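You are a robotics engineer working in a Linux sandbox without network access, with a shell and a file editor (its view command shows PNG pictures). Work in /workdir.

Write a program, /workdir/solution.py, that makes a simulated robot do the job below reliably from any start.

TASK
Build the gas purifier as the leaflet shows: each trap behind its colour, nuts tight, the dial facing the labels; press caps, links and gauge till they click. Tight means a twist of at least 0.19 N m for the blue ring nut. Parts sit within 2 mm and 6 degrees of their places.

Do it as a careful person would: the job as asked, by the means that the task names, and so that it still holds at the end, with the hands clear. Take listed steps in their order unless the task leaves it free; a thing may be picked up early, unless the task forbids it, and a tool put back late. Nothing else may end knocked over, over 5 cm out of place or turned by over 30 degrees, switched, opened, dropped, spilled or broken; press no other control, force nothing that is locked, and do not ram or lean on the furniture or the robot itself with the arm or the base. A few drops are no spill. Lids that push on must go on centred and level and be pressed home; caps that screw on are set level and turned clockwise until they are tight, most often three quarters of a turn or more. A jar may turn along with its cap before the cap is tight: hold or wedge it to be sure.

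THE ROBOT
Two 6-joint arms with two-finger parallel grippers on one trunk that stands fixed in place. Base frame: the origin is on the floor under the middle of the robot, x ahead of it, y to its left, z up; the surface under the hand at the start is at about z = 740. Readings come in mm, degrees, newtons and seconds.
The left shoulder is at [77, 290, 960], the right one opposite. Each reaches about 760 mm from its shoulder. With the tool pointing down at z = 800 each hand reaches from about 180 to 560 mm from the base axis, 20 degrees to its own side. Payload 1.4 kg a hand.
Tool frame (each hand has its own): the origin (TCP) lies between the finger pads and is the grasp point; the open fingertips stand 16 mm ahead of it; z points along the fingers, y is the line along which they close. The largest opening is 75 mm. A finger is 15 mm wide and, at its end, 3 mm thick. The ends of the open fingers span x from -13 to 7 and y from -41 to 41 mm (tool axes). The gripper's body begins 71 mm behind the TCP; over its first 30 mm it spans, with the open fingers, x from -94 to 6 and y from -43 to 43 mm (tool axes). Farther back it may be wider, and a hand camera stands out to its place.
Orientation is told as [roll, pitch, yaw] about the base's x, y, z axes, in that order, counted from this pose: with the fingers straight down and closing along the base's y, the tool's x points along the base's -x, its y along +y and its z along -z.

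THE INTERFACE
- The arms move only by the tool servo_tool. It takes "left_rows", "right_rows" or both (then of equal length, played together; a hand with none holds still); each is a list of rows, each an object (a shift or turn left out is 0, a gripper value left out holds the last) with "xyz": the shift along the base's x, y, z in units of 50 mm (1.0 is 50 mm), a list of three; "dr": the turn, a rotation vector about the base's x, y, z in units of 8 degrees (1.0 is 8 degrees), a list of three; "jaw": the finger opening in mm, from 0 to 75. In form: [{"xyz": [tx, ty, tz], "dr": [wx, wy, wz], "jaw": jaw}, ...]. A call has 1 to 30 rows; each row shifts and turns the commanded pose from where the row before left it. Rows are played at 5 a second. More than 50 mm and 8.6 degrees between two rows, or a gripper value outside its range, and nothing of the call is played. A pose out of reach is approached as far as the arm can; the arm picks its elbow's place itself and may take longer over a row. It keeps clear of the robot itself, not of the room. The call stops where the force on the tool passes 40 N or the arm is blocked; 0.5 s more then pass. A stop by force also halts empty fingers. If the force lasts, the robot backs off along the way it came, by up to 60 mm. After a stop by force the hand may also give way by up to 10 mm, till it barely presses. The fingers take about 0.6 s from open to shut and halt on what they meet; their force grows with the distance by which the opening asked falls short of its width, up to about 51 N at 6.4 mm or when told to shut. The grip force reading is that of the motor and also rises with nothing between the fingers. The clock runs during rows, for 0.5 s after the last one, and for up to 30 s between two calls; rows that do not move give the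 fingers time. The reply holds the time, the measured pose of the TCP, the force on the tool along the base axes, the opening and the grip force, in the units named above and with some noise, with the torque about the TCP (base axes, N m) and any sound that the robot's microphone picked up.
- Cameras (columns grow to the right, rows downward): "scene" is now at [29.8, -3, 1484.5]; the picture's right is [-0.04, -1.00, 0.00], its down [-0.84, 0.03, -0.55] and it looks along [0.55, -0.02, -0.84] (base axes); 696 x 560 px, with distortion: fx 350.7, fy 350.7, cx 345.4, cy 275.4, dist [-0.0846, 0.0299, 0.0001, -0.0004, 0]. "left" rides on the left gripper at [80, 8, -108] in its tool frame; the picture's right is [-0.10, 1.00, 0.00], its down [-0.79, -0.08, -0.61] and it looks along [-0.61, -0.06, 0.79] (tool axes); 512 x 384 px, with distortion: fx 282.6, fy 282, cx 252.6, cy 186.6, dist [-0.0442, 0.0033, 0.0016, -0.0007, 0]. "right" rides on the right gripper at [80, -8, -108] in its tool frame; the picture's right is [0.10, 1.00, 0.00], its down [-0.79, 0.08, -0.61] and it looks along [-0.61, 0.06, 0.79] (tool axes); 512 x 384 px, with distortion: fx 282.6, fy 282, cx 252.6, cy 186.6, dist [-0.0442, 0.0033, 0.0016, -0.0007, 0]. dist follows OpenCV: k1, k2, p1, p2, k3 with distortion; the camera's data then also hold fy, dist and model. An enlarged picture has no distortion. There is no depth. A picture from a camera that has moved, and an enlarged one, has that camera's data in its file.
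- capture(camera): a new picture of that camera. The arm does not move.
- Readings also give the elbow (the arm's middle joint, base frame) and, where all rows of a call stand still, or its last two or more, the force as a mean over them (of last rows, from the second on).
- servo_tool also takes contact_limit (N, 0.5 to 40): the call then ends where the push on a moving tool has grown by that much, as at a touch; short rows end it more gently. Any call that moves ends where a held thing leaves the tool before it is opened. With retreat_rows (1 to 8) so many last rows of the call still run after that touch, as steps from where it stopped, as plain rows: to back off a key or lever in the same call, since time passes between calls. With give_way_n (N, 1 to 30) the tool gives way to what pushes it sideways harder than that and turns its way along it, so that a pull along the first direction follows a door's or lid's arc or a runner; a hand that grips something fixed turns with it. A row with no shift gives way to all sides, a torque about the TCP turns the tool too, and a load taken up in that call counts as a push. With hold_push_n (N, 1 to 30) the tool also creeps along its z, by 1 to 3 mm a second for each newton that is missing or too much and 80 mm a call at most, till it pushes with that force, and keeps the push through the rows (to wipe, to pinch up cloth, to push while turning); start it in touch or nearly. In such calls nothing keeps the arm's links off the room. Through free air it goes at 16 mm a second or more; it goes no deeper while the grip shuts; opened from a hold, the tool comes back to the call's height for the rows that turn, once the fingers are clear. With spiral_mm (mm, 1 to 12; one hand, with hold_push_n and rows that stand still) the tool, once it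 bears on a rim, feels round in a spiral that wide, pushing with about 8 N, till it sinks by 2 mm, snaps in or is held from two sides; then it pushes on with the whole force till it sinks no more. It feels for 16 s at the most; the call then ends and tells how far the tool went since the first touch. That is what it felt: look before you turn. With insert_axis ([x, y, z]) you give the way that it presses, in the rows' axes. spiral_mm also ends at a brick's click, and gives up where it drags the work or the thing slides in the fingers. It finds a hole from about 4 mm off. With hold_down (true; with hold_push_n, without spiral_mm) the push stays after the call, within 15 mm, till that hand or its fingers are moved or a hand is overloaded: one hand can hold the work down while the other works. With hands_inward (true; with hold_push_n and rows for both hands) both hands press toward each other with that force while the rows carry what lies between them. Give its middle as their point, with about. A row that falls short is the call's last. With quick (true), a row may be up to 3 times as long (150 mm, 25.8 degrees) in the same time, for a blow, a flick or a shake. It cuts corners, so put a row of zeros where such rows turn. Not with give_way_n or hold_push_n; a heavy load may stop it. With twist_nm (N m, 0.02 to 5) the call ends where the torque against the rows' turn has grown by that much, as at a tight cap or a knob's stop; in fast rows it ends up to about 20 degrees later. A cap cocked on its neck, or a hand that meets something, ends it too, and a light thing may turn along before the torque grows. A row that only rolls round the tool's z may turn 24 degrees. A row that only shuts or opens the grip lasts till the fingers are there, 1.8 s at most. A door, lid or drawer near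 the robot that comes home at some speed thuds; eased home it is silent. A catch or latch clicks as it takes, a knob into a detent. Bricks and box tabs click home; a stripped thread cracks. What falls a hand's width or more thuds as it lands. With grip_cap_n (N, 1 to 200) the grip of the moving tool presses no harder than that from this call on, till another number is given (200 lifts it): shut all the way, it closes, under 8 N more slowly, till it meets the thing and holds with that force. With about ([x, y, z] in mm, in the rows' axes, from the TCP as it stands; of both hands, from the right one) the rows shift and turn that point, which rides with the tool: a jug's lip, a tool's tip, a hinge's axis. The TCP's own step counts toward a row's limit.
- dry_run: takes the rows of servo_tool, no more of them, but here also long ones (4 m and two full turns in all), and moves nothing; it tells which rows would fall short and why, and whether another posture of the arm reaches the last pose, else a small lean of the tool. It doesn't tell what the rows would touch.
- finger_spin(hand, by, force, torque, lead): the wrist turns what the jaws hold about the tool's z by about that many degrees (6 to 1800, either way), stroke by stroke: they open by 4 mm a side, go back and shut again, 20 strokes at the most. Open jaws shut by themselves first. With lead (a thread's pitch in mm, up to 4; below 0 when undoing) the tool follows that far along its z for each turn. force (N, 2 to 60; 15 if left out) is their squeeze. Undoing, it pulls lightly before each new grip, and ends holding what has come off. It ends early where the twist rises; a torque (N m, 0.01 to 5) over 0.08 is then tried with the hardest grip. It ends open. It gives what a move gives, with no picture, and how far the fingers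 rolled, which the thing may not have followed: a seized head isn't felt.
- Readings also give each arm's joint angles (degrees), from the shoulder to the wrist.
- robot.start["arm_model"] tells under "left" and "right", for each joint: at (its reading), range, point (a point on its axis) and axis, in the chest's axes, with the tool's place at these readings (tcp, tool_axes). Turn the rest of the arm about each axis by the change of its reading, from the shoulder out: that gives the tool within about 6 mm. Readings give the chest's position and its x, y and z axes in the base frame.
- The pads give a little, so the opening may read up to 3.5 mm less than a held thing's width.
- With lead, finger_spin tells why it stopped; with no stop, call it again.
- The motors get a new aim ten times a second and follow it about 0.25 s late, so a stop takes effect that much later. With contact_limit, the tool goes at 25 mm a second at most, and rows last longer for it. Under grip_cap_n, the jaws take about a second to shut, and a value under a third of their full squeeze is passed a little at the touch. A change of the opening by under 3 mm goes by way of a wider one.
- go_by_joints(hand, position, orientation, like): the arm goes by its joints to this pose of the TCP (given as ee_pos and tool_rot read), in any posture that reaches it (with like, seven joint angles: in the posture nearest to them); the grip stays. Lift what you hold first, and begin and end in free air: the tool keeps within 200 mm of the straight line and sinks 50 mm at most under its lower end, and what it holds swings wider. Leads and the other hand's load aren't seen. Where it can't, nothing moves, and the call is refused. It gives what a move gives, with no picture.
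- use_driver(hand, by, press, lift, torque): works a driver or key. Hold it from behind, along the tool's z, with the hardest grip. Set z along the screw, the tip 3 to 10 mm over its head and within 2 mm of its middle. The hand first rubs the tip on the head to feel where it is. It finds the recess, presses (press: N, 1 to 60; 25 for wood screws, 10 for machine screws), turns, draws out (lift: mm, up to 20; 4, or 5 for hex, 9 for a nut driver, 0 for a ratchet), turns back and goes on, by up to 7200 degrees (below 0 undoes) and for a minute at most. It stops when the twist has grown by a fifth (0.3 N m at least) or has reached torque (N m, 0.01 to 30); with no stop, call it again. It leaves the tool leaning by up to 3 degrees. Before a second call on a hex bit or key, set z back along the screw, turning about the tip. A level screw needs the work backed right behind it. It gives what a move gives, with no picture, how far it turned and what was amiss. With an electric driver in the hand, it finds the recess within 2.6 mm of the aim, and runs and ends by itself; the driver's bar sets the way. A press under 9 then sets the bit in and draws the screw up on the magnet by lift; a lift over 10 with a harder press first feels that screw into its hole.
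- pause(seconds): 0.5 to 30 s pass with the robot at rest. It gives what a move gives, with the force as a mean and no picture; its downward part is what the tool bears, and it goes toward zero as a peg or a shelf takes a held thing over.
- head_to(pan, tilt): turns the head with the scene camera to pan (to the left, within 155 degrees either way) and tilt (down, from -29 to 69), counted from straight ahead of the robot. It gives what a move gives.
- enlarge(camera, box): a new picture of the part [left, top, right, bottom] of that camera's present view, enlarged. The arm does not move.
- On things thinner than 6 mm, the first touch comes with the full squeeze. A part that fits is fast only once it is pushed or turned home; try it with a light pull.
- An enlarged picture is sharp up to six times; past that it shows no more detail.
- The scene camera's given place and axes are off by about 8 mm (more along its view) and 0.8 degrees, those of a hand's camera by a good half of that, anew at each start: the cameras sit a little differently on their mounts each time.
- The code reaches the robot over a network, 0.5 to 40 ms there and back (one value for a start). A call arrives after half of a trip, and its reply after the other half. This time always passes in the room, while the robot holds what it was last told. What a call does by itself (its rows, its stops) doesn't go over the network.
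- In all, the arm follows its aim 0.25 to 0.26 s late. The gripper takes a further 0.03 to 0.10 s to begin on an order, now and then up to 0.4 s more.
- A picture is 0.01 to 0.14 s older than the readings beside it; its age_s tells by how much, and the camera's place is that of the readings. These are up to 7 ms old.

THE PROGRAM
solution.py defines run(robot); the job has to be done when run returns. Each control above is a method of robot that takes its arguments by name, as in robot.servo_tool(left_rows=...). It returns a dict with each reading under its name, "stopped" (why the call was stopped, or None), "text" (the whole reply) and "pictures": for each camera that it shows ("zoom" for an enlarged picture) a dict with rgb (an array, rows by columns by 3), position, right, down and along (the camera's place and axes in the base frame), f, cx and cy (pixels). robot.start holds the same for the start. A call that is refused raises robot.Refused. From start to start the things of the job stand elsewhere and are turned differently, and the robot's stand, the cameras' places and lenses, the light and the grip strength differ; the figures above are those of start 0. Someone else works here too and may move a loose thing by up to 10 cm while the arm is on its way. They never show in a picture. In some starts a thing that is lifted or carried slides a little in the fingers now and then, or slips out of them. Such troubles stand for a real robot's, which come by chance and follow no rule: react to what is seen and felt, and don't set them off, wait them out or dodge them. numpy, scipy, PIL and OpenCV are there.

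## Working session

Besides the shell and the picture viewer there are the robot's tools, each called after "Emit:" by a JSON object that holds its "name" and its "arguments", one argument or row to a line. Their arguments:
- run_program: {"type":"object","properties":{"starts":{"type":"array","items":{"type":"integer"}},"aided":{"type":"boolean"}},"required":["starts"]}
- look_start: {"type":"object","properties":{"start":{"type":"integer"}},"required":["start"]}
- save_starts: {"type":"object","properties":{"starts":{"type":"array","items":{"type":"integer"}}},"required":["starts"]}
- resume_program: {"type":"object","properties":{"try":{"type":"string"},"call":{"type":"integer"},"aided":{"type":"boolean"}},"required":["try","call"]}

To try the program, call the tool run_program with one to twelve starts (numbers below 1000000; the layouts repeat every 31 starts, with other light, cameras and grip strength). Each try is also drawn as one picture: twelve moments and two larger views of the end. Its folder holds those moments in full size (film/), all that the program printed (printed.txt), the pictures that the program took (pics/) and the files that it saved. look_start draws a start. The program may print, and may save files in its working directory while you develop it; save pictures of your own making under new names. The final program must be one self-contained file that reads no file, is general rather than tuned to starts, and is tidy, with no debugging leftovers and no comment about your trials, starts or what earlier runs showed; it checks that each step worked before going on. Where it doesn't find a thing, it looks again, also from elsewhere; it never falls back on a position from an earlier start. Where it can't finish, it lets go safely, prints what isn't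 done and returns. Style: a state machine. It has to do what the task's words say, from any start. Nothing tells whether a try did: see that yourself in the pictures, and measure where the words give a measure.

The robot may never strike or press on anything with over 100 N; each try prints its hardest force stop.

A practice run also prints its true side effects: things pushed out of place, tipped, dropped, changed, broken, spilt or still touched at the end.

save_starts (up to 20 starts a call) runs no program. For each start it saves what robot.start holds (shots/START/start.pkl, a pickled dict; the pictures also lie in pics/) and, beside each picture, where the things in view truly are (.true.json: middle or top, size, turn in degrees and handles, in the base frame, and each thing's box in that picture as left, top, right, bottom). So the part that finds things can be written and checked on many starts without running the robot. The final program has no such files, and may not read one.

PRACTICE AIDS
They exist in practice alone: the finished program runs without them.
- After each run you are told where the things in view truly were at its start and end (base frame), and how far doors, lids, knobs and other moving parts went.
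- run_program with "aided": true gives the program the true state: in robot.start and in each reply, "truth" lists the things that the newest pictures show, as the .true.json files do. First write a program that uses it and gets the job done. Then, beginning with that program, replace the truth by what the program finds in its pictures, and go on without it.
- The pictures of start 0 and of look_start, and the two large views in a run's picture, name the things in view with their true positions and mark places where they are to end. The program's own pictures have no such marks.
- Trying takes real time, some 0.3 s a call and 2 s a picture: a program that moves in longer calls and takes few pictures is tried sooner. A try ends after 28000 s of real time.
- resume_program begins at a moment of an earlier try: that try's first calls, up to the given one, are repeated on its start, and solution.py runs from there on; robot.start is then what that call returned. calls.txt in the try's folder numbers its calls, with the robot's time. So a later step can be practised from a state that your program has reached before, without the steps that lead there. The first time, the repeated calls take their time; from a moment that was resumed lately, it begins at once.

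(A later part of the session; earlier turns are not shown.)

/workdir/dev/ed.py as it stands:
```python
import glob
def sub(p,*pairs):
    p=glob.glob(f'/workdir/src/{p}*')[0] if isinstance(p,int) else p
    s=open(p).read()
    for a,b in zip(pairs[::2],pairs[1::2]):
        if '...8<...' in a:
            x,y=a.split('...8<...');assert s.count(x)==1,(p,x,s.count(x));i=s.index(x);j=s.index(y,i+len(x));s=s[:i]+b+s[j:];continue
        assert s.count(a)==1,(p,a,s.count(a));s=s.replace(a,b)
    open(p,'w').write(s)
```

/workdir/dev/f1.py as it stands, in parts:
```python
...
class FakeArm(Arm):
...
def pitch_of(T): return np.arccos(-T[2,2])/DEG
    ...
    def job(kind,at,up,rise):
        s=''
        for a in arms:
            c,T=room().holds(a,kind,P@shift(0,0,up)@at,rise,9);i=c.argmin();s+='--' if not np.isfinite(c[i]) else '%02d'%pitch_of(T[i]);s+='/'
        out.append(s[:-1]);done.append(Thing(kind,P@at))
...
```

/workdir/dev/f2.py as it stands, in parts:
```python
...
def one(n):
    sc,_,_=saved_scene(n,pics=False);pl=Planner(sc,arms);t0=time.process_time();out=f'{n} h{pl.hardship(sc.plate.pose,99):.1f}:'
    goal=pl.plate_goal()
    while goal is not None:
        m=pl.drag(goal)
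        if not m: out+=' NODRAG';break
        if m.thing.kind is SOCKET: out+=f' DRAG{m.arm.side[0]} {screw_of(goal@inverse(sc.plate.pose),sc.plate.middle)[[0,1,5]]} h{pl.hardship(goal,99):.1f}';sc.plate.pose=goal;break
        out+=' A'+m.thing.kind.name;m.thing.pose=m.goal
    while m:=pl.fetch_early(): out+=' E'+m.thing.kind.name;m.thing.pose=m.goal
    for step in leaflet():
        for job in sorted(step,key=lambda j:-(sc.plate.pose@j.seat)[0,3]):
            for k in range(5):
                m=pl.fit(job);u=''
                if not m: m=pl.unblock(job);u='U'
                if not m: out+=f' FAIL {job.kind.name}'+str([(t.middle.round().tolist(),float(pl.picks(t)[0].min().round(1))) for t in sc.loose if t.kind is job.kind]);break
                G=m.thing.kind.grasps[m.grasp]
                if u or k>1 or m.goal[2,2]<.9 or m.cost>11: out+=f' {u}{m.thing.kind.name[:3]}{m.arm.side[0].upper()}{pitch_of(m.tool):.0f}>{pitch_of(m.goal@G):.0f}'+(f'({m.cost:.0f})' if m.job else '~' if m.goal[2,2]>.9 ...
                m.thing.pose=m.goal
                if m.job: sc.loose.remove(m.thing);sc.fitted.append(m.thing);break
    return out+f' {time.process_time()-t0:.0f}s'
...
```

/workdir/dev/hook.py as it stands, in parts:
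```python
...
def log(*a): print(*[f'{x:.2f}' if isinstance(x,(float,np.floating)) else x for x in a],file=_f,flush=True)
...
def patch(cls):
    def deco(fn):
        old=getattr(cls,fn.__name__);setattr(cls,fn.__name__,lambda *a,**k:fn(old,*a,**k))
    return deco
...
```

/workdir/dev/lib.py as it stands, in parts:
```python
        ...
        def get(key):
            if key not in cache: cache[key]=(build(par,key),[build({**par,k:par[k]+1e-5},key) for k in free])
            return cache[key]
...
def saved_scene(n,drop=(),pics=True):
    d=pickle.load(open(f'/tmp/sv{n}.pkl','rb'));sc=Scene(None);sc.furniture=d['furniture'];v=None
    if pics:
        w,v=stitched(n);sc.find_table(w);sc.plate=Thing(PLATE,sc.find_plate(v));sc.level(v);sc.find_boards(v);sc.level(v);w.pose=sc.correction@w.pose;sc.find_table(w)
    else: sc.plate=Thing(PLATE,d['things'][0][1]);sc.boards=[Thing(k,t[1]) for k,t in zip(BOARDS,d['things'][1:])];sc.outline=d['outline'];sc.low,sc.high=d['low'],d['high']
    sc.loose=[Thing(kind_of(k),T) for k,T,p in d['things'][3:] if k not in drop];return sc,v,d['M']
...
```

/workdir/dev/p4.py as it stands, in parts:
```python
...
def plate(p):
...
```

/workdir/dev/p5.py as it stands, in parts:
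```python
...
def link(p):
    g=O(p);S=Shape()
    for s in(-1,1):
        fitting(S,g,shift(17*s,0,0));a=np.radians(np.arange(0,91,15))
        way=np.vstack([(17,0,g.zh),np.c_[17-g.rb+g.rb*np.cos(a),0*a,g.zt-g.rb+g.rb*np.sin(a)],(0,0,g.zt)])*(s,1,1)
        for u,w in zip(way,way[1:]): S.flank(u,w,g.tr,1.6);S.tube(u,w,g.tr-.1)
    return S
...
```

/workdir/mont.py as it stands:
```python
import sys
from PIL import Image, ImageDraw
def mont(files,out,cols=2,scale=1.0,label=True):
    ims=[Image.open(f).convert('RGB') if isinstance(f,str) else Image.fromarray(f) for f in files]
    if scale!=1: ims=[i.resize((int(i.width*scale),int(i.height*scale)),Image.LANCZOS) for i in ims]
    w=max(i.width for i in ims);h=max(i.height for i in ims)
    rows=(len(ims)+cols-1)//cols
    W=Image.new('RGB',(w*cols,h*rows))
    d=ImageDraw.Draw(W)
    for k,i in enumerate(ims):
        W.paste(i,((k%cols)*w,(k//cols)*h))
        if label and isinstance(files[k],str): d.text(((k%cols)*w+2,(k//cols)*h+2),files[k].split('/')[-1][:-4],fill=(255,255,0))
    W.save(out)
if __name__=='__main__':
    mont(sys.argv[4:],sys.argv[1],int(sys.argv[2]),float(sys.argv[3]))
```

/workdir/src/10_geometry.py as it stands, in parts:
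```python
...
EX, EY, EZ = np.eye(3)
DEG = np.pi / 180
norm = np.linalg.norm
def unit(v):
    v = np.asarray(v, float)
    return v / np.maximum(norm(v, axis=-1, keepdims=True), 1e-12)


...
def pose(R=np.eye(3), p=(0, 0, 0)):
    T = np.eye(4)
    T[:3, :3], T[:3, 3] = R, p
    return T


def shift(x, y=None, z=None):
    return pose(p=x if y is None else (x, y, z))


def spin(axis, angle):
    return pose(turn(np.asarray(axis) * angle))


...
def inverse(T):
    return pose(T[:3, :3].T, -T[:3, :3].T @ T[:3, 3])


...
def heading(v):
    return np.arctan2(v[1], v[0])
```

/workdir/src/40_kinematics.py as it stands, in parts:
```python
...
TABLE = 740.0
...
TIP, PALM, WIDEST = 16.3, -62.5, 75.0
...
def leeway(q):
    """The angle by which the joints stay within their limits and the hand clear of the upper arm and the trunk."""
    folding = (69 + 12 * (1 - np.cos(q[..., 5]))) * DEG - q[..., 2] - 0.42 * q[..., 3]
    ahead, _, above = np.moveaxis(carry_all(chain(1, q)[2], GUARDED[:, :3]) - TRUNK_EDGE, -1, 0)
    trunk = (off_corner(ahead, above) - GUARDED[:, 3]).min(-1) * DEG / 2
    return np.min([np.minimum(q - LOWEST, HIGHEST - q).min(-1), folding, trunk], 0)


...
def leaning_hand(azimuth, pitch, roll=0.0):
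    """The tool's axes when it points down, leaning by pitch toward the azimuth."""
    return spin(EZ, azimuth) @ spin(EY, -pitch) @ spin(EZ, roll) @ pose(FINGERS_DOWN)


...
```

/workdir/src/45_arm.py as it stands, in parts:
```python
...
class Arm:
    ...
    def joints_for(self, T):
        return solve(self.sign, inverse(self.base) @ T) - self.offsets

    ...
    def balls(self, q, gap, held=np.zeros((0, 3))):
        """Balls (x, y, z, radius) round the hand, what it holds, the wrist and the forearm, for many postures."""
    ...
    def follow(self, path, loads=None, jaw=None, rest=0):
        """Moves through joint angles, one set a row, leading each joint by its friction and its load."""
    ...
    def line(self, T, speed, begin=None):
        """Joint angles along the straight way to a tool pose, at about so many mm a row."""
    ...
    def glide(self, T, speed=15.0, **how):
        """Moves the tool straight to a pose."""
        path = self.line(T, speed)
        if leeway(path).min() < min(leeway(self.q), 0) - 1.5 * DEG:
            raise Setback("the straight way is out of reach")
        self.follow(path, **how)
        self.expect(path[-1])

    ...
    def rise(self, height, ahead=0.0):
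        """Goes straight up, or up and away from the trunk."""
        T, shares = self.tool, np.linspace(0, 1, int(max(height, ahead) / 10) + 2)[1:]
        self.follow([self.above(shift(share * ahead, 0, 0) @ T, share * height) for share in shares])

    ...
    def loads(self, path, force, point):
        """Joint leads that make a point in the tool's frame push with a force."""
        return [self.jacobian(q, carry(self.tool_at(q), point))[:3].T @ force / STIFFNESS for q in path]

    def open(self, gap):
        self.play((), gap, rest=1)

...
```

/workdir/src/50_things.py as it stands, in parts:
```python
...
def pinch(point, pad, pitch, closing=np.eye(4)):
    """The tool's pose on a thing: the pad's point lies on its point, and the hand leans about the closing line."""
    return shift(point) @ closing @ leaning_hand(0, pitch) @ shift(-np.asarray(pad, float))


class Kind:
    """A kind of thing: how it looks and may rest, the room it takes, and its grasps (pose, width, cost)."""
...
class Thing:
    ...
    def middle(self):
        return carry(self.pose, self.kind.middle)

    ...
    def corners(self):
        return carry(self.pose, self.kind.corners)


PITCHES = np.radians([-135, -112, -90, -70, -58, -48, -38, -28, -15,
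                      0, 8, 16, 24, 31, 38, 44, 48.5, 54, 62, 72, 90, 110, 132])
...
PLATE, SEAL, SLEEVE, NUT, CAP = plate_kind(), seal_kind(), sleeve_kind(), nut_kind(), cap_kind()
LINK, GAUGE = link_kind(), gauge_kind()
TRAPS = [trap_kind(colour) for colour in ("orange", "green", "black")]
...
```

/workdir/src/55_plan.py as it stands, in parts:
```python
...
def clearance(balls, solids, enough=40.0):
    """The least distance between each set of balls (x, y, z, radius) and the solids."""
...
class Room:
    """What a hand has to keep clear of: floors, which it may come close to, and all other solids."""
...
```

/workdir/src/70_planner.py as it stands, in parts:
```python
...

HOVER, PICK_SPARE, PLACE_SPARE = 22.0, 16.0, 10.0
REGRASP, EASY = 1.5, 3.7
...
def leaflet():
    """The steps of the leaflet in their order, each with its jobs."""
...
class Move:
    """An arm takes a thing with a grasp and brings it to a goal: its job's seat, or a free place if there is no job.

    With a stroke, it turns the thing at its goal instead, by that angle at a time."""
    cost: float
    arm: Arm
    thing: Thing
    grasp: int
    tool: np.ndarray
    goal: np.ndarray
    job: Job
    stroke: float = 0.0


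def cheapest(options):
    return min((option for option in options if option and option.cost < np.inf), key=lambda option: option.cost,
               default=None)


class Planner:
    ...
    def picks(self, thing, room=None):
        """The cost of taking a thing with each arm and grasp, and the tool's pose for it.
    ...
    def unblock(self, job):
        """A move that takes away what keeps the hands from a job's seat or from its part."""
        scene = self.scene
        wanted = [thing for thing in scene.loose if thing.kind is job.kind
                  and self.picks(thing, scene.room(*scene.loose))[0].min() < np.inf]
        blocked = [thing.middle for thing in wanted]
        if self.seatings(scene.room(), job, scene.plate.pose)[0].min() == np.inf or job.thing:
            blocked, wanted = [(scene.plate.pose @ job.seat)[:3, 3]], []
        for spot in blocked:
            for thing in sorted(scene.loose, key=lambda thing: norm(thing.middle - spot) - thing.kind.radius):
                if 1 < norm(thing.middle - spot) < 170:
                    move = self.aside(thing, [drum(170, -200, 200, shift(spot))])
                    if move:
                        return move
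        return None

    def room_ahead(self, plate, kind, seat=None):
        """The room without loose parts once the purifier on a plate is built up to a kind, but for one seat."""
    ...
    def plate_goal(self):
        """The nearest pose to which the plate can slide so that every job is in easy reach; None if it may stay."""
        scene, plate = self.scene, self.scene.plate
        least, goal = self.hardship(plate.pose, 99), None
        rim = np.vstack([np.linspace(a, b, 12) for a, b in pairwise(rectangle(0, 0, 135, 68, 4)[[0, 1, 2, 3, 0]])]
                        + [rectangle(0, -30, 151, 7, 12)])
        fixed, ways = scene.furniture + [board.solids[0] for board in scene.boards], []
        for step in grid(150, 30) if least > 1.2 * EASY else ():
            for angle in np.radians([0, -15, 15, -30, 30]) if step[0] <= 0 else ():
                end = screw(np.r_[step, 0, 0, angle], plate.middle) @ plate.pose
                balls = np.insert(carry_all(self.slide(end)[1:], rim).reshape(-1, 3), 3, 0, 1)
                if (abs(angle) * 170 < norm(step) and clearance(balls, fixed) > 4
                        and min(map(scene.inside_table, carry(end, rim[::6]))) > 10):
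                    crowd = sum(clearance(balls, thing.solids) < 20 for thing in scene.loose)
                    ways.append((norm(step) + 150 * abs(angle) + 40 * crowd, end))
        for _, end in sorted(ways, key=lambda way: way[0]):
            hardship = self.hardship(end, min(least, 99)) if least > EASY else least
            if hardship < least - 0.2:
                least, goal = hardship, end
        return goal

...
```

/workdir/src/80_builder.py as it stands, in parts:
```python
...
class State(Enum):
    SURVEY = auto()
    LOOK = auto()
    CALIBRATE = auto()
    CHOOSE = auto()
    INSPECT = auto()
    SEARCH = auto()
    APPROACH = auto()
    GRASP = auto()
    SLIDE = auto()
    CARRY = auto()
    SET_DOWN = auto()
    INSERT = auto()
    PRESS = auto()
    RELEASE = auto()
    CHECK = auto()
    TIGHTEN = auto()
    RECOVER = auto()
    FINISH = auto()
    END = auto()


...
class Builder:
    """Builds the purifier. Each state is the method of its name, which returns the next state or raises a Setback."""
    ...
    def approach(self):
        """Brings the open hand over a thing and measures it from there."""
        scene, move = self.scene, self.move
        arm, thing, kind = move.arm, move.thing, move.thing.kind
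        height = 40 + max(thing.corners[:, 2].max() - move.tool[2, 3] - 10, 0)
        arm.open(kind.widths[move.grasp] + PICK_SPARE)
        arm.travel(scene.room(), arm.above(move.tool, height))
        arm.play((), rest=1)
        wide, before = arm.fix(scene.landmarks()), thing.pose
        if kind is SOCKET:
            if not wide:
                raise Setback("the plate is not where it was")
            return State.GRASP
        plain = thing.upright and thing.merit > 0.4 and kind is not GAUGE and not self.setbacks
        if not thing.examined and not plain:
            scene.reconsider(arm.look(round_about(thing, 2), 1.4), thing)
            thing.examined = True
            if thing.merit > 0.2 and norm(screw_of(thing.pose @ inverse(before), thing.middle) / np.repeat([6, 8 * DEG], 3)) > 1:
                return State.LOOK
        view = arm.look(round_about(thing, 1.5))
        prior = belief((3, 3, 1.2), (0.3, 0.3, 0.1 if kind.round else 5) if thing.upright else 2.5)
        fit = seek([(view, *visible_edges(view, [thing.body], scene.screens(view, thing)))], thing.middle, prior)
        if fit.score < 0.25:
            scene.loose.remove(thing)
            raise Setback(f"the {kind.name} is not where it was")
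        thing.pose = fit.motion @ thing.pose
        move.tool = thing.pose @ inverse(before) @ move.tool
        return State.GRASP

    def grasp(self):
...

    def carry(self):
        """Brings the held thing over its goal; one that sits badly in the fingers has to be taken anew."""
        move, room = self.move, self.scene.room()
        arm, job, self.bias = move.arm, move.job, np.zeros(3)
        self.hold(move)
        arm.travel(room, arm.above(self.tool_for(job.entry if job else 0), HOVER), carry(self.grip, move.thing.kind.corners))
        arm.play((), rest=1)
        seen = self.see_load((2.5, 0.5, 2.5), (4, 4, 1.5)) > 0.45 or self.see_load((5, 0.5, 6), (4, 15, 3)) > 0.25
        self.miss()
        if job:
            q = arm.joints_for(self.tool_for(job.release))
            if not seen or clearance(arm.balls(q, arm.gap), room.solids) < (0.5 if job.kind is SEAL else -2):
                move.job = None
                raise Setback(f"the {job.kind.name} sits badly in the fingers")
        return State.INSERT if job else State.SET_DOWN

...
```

View /tmp/a.jpg

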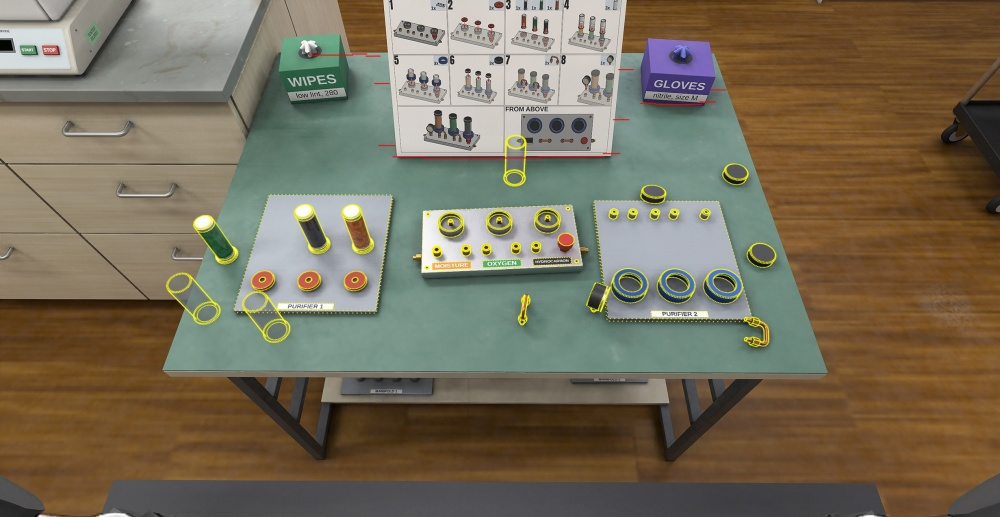

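```bash
cd /workdir; PYTHONPATH=dev python3 - <<'E'
from ed import sub
sub(50,'''    grasps = [(pinch((x, 0, 18), (1 - 2.5...8<...    return Kind("link"''',
'''    grasps = [(pinch((x, 0, z), (1 - 2.5 * np.sin(2 * pitch), 0, 12.5), pitch, spin(EZ, np.pi / 2)), width, cost)
              for x, z, width, cost in ((0, 18, 45, 0.3), (0, 29, 40, 2), (-17, 18, 11, 3), (17, 18, 11, 3))
              for pitch in PITCHES if cost < 1 or abs(pitch) > 40 * DEG]
    grasps += [(pinch((0, 0, 37), (0.5, 0, 11), pitch, spin(EX, lean)), 6, 0.3 * pitch ** 2)
               for pitch in np.radians([-30, -15, 0, 15, 30, 45, 54, 60]) for lean in np.radians(range(-30, 31, 10))]
''')
sub(70,'''    def room_ahead(self, plate, kind, seat=None):...8<...        for job in reversed(sum(leaflet(), [])):''',
'''    def rake(self, thing):
        """A move that draws a flat thing into reach, with the shut fingers laid on it as far back as they get."""
        room, top = self.scene.room(thing), thing.corners[:, 2].max()
        arm = min(self.arms, key=lambda arm: norm(thing.middle - arm.root))
        out = unit((thing.middle - arm.root) * (1, 1, 0))
        if top > TABLE + 30 or self.picks(thing, self.bare_room())[0].min() < np.inf:
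            return None
        for beyond, pitch, side, swerve in product(np.linspace(1.3, -0.5, 10), range(50, 67, 2), (-1, 1), (0, -15, 15)):
            tip = np.r_[thing.middle[:2], top] + beyond * thing.kind.radius * out
            axes = leaning_hand(heading(out) + swerve * DEG, pitch * DEG, side * np.pi / 2)
            tool = shift(tip) @ axes @ shift(-1, 3 * np.sign(axes[2, 1]), -TIP)
            q = arm.joints_for(np.array([shift(-way * out) @ tool for way in (0, RAKE / 2, RAKE)]))
            if leeway(q).min() > 2 * DEG and clearance(arm.balls(q, np.zeros(3)), room.floors + room.solids).min() > 1:
                return Move(0.0, arm, thing, 0, tool, shift(-RAKE * out) @ thing.pose, None, rakes=True)
        return None

    def bare_room(self, *solids):
        return Room(self.scene.room().floors, [*self.scene.furniture, *solids])

    def room_ahead(self, plate, kind, seat=None):
        """The room without loose parts once the purifier on a plate is built up to a kind, but for one seat."""
        solids = Thing(PLATE, plate).solids
        for step in leaflet():
            solids += [solid for job in step if not np.array_equal(job.seat, seat)
                       for solid in Thing(job.kind, plate @ job.seat).solids]
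            if any(job.kind is kind for job in step):
                break
        return self.bare_room(*solids)

    def shut_in(self, plate, things):
        """Those of the things that a hand could take but for the plate at a pose."""
        rooms = self.bare_room(*Thing(PLATE, plate).solids), self.bare_room()
        return [thing for thing in things if self.picks(thing, rooms[0])[0].min() == np.inf
                and self.picks(thing, rooms[1])[0].min() < np.inf]

    def hardship(self, plate, limit):
        """The cost of the hardest job with the plate at a pose; the count ends once it passes the limit."""
        worst = 0.0
''',
'''        least, goal = self.hardship(plate.pose, 99), None
''','''        shut_in = self.shut_in(plate.pose, scene.loose)
        least, goal = np.inf if shut_in else self.hardship(plate.pose, 99), None
''',
'''            hardship = self.hardship(end, min(least, 99)) if least > EASY else least
''','''            hardship = self.hardship(end, min(least, 99)) if least > EASY and not self.shut_in(end, shut_in) else least
''',
'''    With a stroke, it turns the thing at its goal instead, by that angle at a time."""''',
'''    With a stroke, it turns the thing at its goal instead, by that angle at a time; if it rakes, it does not grasp."""''',
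'''    stroke: float = 0.0
''','''    stroke: float = 0.0
    rakes: bool = False
''',
'''                    if move:
                        return move
        return None

    def rake''','''                    if move:
                        return move
        return cheapest(self.rake(thing) for thing in scene.loose if thing.kind is job.kind)

    def rake''',
'''from a job's seat or from its part."""''','''from a job's seat or from its part, or draws the part near."""''')
sub(80,'''    SLIDE = auto()
''','''    SLIDE = auto()
    RAKE = auto()
''','''        move.tool = thing.pose @ inverse(before) @ move.tool
        return State.GRASP
''','''        move.tool = thing.pose @ inverse(before) @ move.tool
        return State.RAKE if move.rakes else State.GRASP
''','''    def carry(self):''','''    def rake(self):
        """Lays the shut fingers on a far thing and draws it nearer."""
        move, arm = self.move, self.move.arm
        way = (move.goal - move.thing.pose)[:3, 3] * (1, 1, 0)
        arm.open(0)
        arm.glide(move.tool, 9, rest=1)
        path = arm.line(shift(way) @ move.tool, 4, move.tool)
        path = np.vstack([path[[0, 0, 0]], path])
        arm.follow(path, arm.loads(path, unit(way) - 4 * EZ, TIP * EZ), rest=1)
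        arm.rise(60)
        return State.LOOK

    def carry(self):''')
E
sed -i 's/                G=m.thing.kind.grasps\[m.grasp\]/                G=m.thing.kind.grasps[m.grasp];u+="RAKE"*m.rakes/' dev/f2.py; cd dev; python3 f2.py 18 0 24 22; python3 - <<'E'
from lib import *
from f1 import arms,pitch_of
sc,_,_=saved_scene(18,pics=False);pl=Planner(sc,arms)
t=sc.loose[1];m=pl.rake(t);print(carry(m.tool,TIP*EZ),t.middle,m.arm.joints_for(m.tool)/DEG,pitch_of(m.tool))
for k in LINK,GAUGE:
  o=[]
  for yaw in range(0,180,15):
    for r in range(640,800,5):
        t=Thing(k,shift(60+r,-300,740)@spin(EZ,yaw*DEG))
        if pl.picks(t,Room(sc.room().floors[:1],[]))[0].min()==np.inf: o.append(r-5);break
  print(k.name,o)
E
```

```text
multiprocessing.pool.RemoteTraceback: 
"""
Traceback (most recent call last):
  File "/workdir/dev/f2.py", line 17, in one
    if not m: m=pl.unblock(job);u='U'
                ~~~~~~~~~~^^^^^
  File "/workdir/src/70_planner.py", line 198, in unblock
    return cheapest(self.rake(thing) for thing in scene.loose if thing.kind is job.kind)
  File "/workdir/src/70_planner.py", line 59, in cheapest
    return min((option for option in options if option and option.cost < np.inf), key=lambda option: option.cost,
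  File "/workdir/src/70_planner.py", line 59, in <genexpr>
    return min((option for option in options if option and option.cost < np.inf), key=lambda option: option.cost,
                                     ^^^^^^^
  File "/workdir/src/70_planner.py", line 198, in <genexpr>
    return cheapest(self.rake(thing) for thing in scene.loose if thing.kind is job.kind)
                    ~~~~~~~~~^^^^^^^
  File "/workdir/src/70_planner.py", line 211, in rake
    q = arm.joints_for(np.array([shift(-way * out) @ tool for way in (0, RAKE / 2, RAKE)]))
                                                                         ^^^^
NameError: name 'RAKE' is not defined
"""

The above exception was the direct cause of the following exception:

Traceback (most recent call last):
  File "/workdir/dev/f2.py", line 27, in <module>
    for o in p.imap(one,[int(a) for a in sys.argv[1:]] or range(31)): print(o,flush=True)
             ~~~~~~^^^^^^^^^^^^^^^^^^^^^^^^^^^^^^^^^^^^^^^^^^^^^^^^^
NameError: name 'RAKE' is not defined
Traceback (most recent call last):
  File "<stdin>", line 4, in <module>
  File "/workdir/src/70_planner.py", line 211, in rake
    q = arm.joints_for(np.array([shift(-way * out) @ tool for way in (0, RAKE / 2, RAKE)]))
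                                                                         ^^^^
NameError: name 'RAKE' is not defined
```

```bash
cd /workdir; sed -i 's/^HOVER, PICK_SPARE, PLACE_SPARE = 22.0, 16.0, 10.0/HOVER, PICK_SPARE, PLACE_SPARE, RAKE = 22.0, 16.0, 10.0, 70.0/' src/70_planner.py; cd dev; python3 f2.py 18 0 24 22; python3 - <<'E'
from lib import *
from f1 import arms,pitch_of
sc,_,_=saved_scene(18,pics=False);pl=Planner(sc,arms)
t=sc.loose[1];m=pl.rake(t);print(carry(m.tool,TIP*EZ),t.middle,m.arm.joints_for(m.tool)/DEG,pitch_of(m.tool))
for k in LINK,GAUGE:
  o=[]
  for yaw in range(0,180,15):
    for r in range(670,800,5):
        t=Thing(k,shift(60+r,-300,740)@spin(EZ,yaw*DEG))
        if pl.picks(t,Room(sc.room().floors[:1],[]))[0].min()==np.inf: o.append(r-5);break
  print(k.name,o)
E
```

```text
18 h3.6: Alink Agauge DRAGr [-60.  30.   0.] h3.6 sleR74>74(22) URAKEcapR58>135~ capL24>24(3) linR18>5_ linR25>25(4) 11s
0 h3.4: Elink 10s
24 hinf: Alink DRAGr [ -0.   -60.     0.26] h3.8 gauR50>50~ 20s
22 h3.5: linL47>48~ 11s
[ 788.85 -465.43  755.55] [ 759.61 -457.44  746.5 ] [-13.05  88.09 -56.72   1.48 -12.37  97.88] 58.00000000000001
link [725, 725, 725, 725, 725, 715, 705, 715, 725, 725, 725, 725]
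gauge [725, 720, 700, 720, 725, 720, 700, 720, 725, 720, 700, 720]
```

```bash
cd /workdir; cat > dev/x_hard.py <<'E'
STOP=lambda b:b.setbacks>3 or b.link.readings['time']>800
_choose=Builder.choose;EASYS=[];_N['rakes']=0
@patch(Planner)
def fit(old,p,job):
    easy=[t for t in p.scene.loose if t.kind is job.kind and any(norm(t.middle-e)<15 for e in EASYS)]
    twin=copy(job.kind)
    for t in easy: t.kind=twin
    try: return old(p,job)
    finally:
        for t in easy: t.kind=job.kind
def choose(b):
    if not EASYS:
        easy=[t for t in b.scene.loose if t.kind in (*TRAPS,SLEEVE) and t.upright and b.planner.picks(t)[0].min()<2.2]
        EASYS.extend(t.middle for t in easy)
        for job in sum(b.steps,[]): job.done=job.kind in (SEAL,NUT,CAP)
        for t in easy: next(j for s in b.steps for j in s if j.kind is t.kind and not j.done).done=True
    if not b.planner.carried and _N['rakes']<3:
        m=cheapest(b.planner.rake(t) for t in b.scene.loose if t.kind is CAP)
        if m: _N['rakes']+=1;b.move=m;m.arm.aim=None;log('MOVE rake',m.thing.middle,carry(m.tool,TIP*EZ));return State.APPROACH
    return _choose(b)
Builder.choose=choose
E
./mk "$(cat dev/x_hard.py)"
```

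```text
(no output)
```

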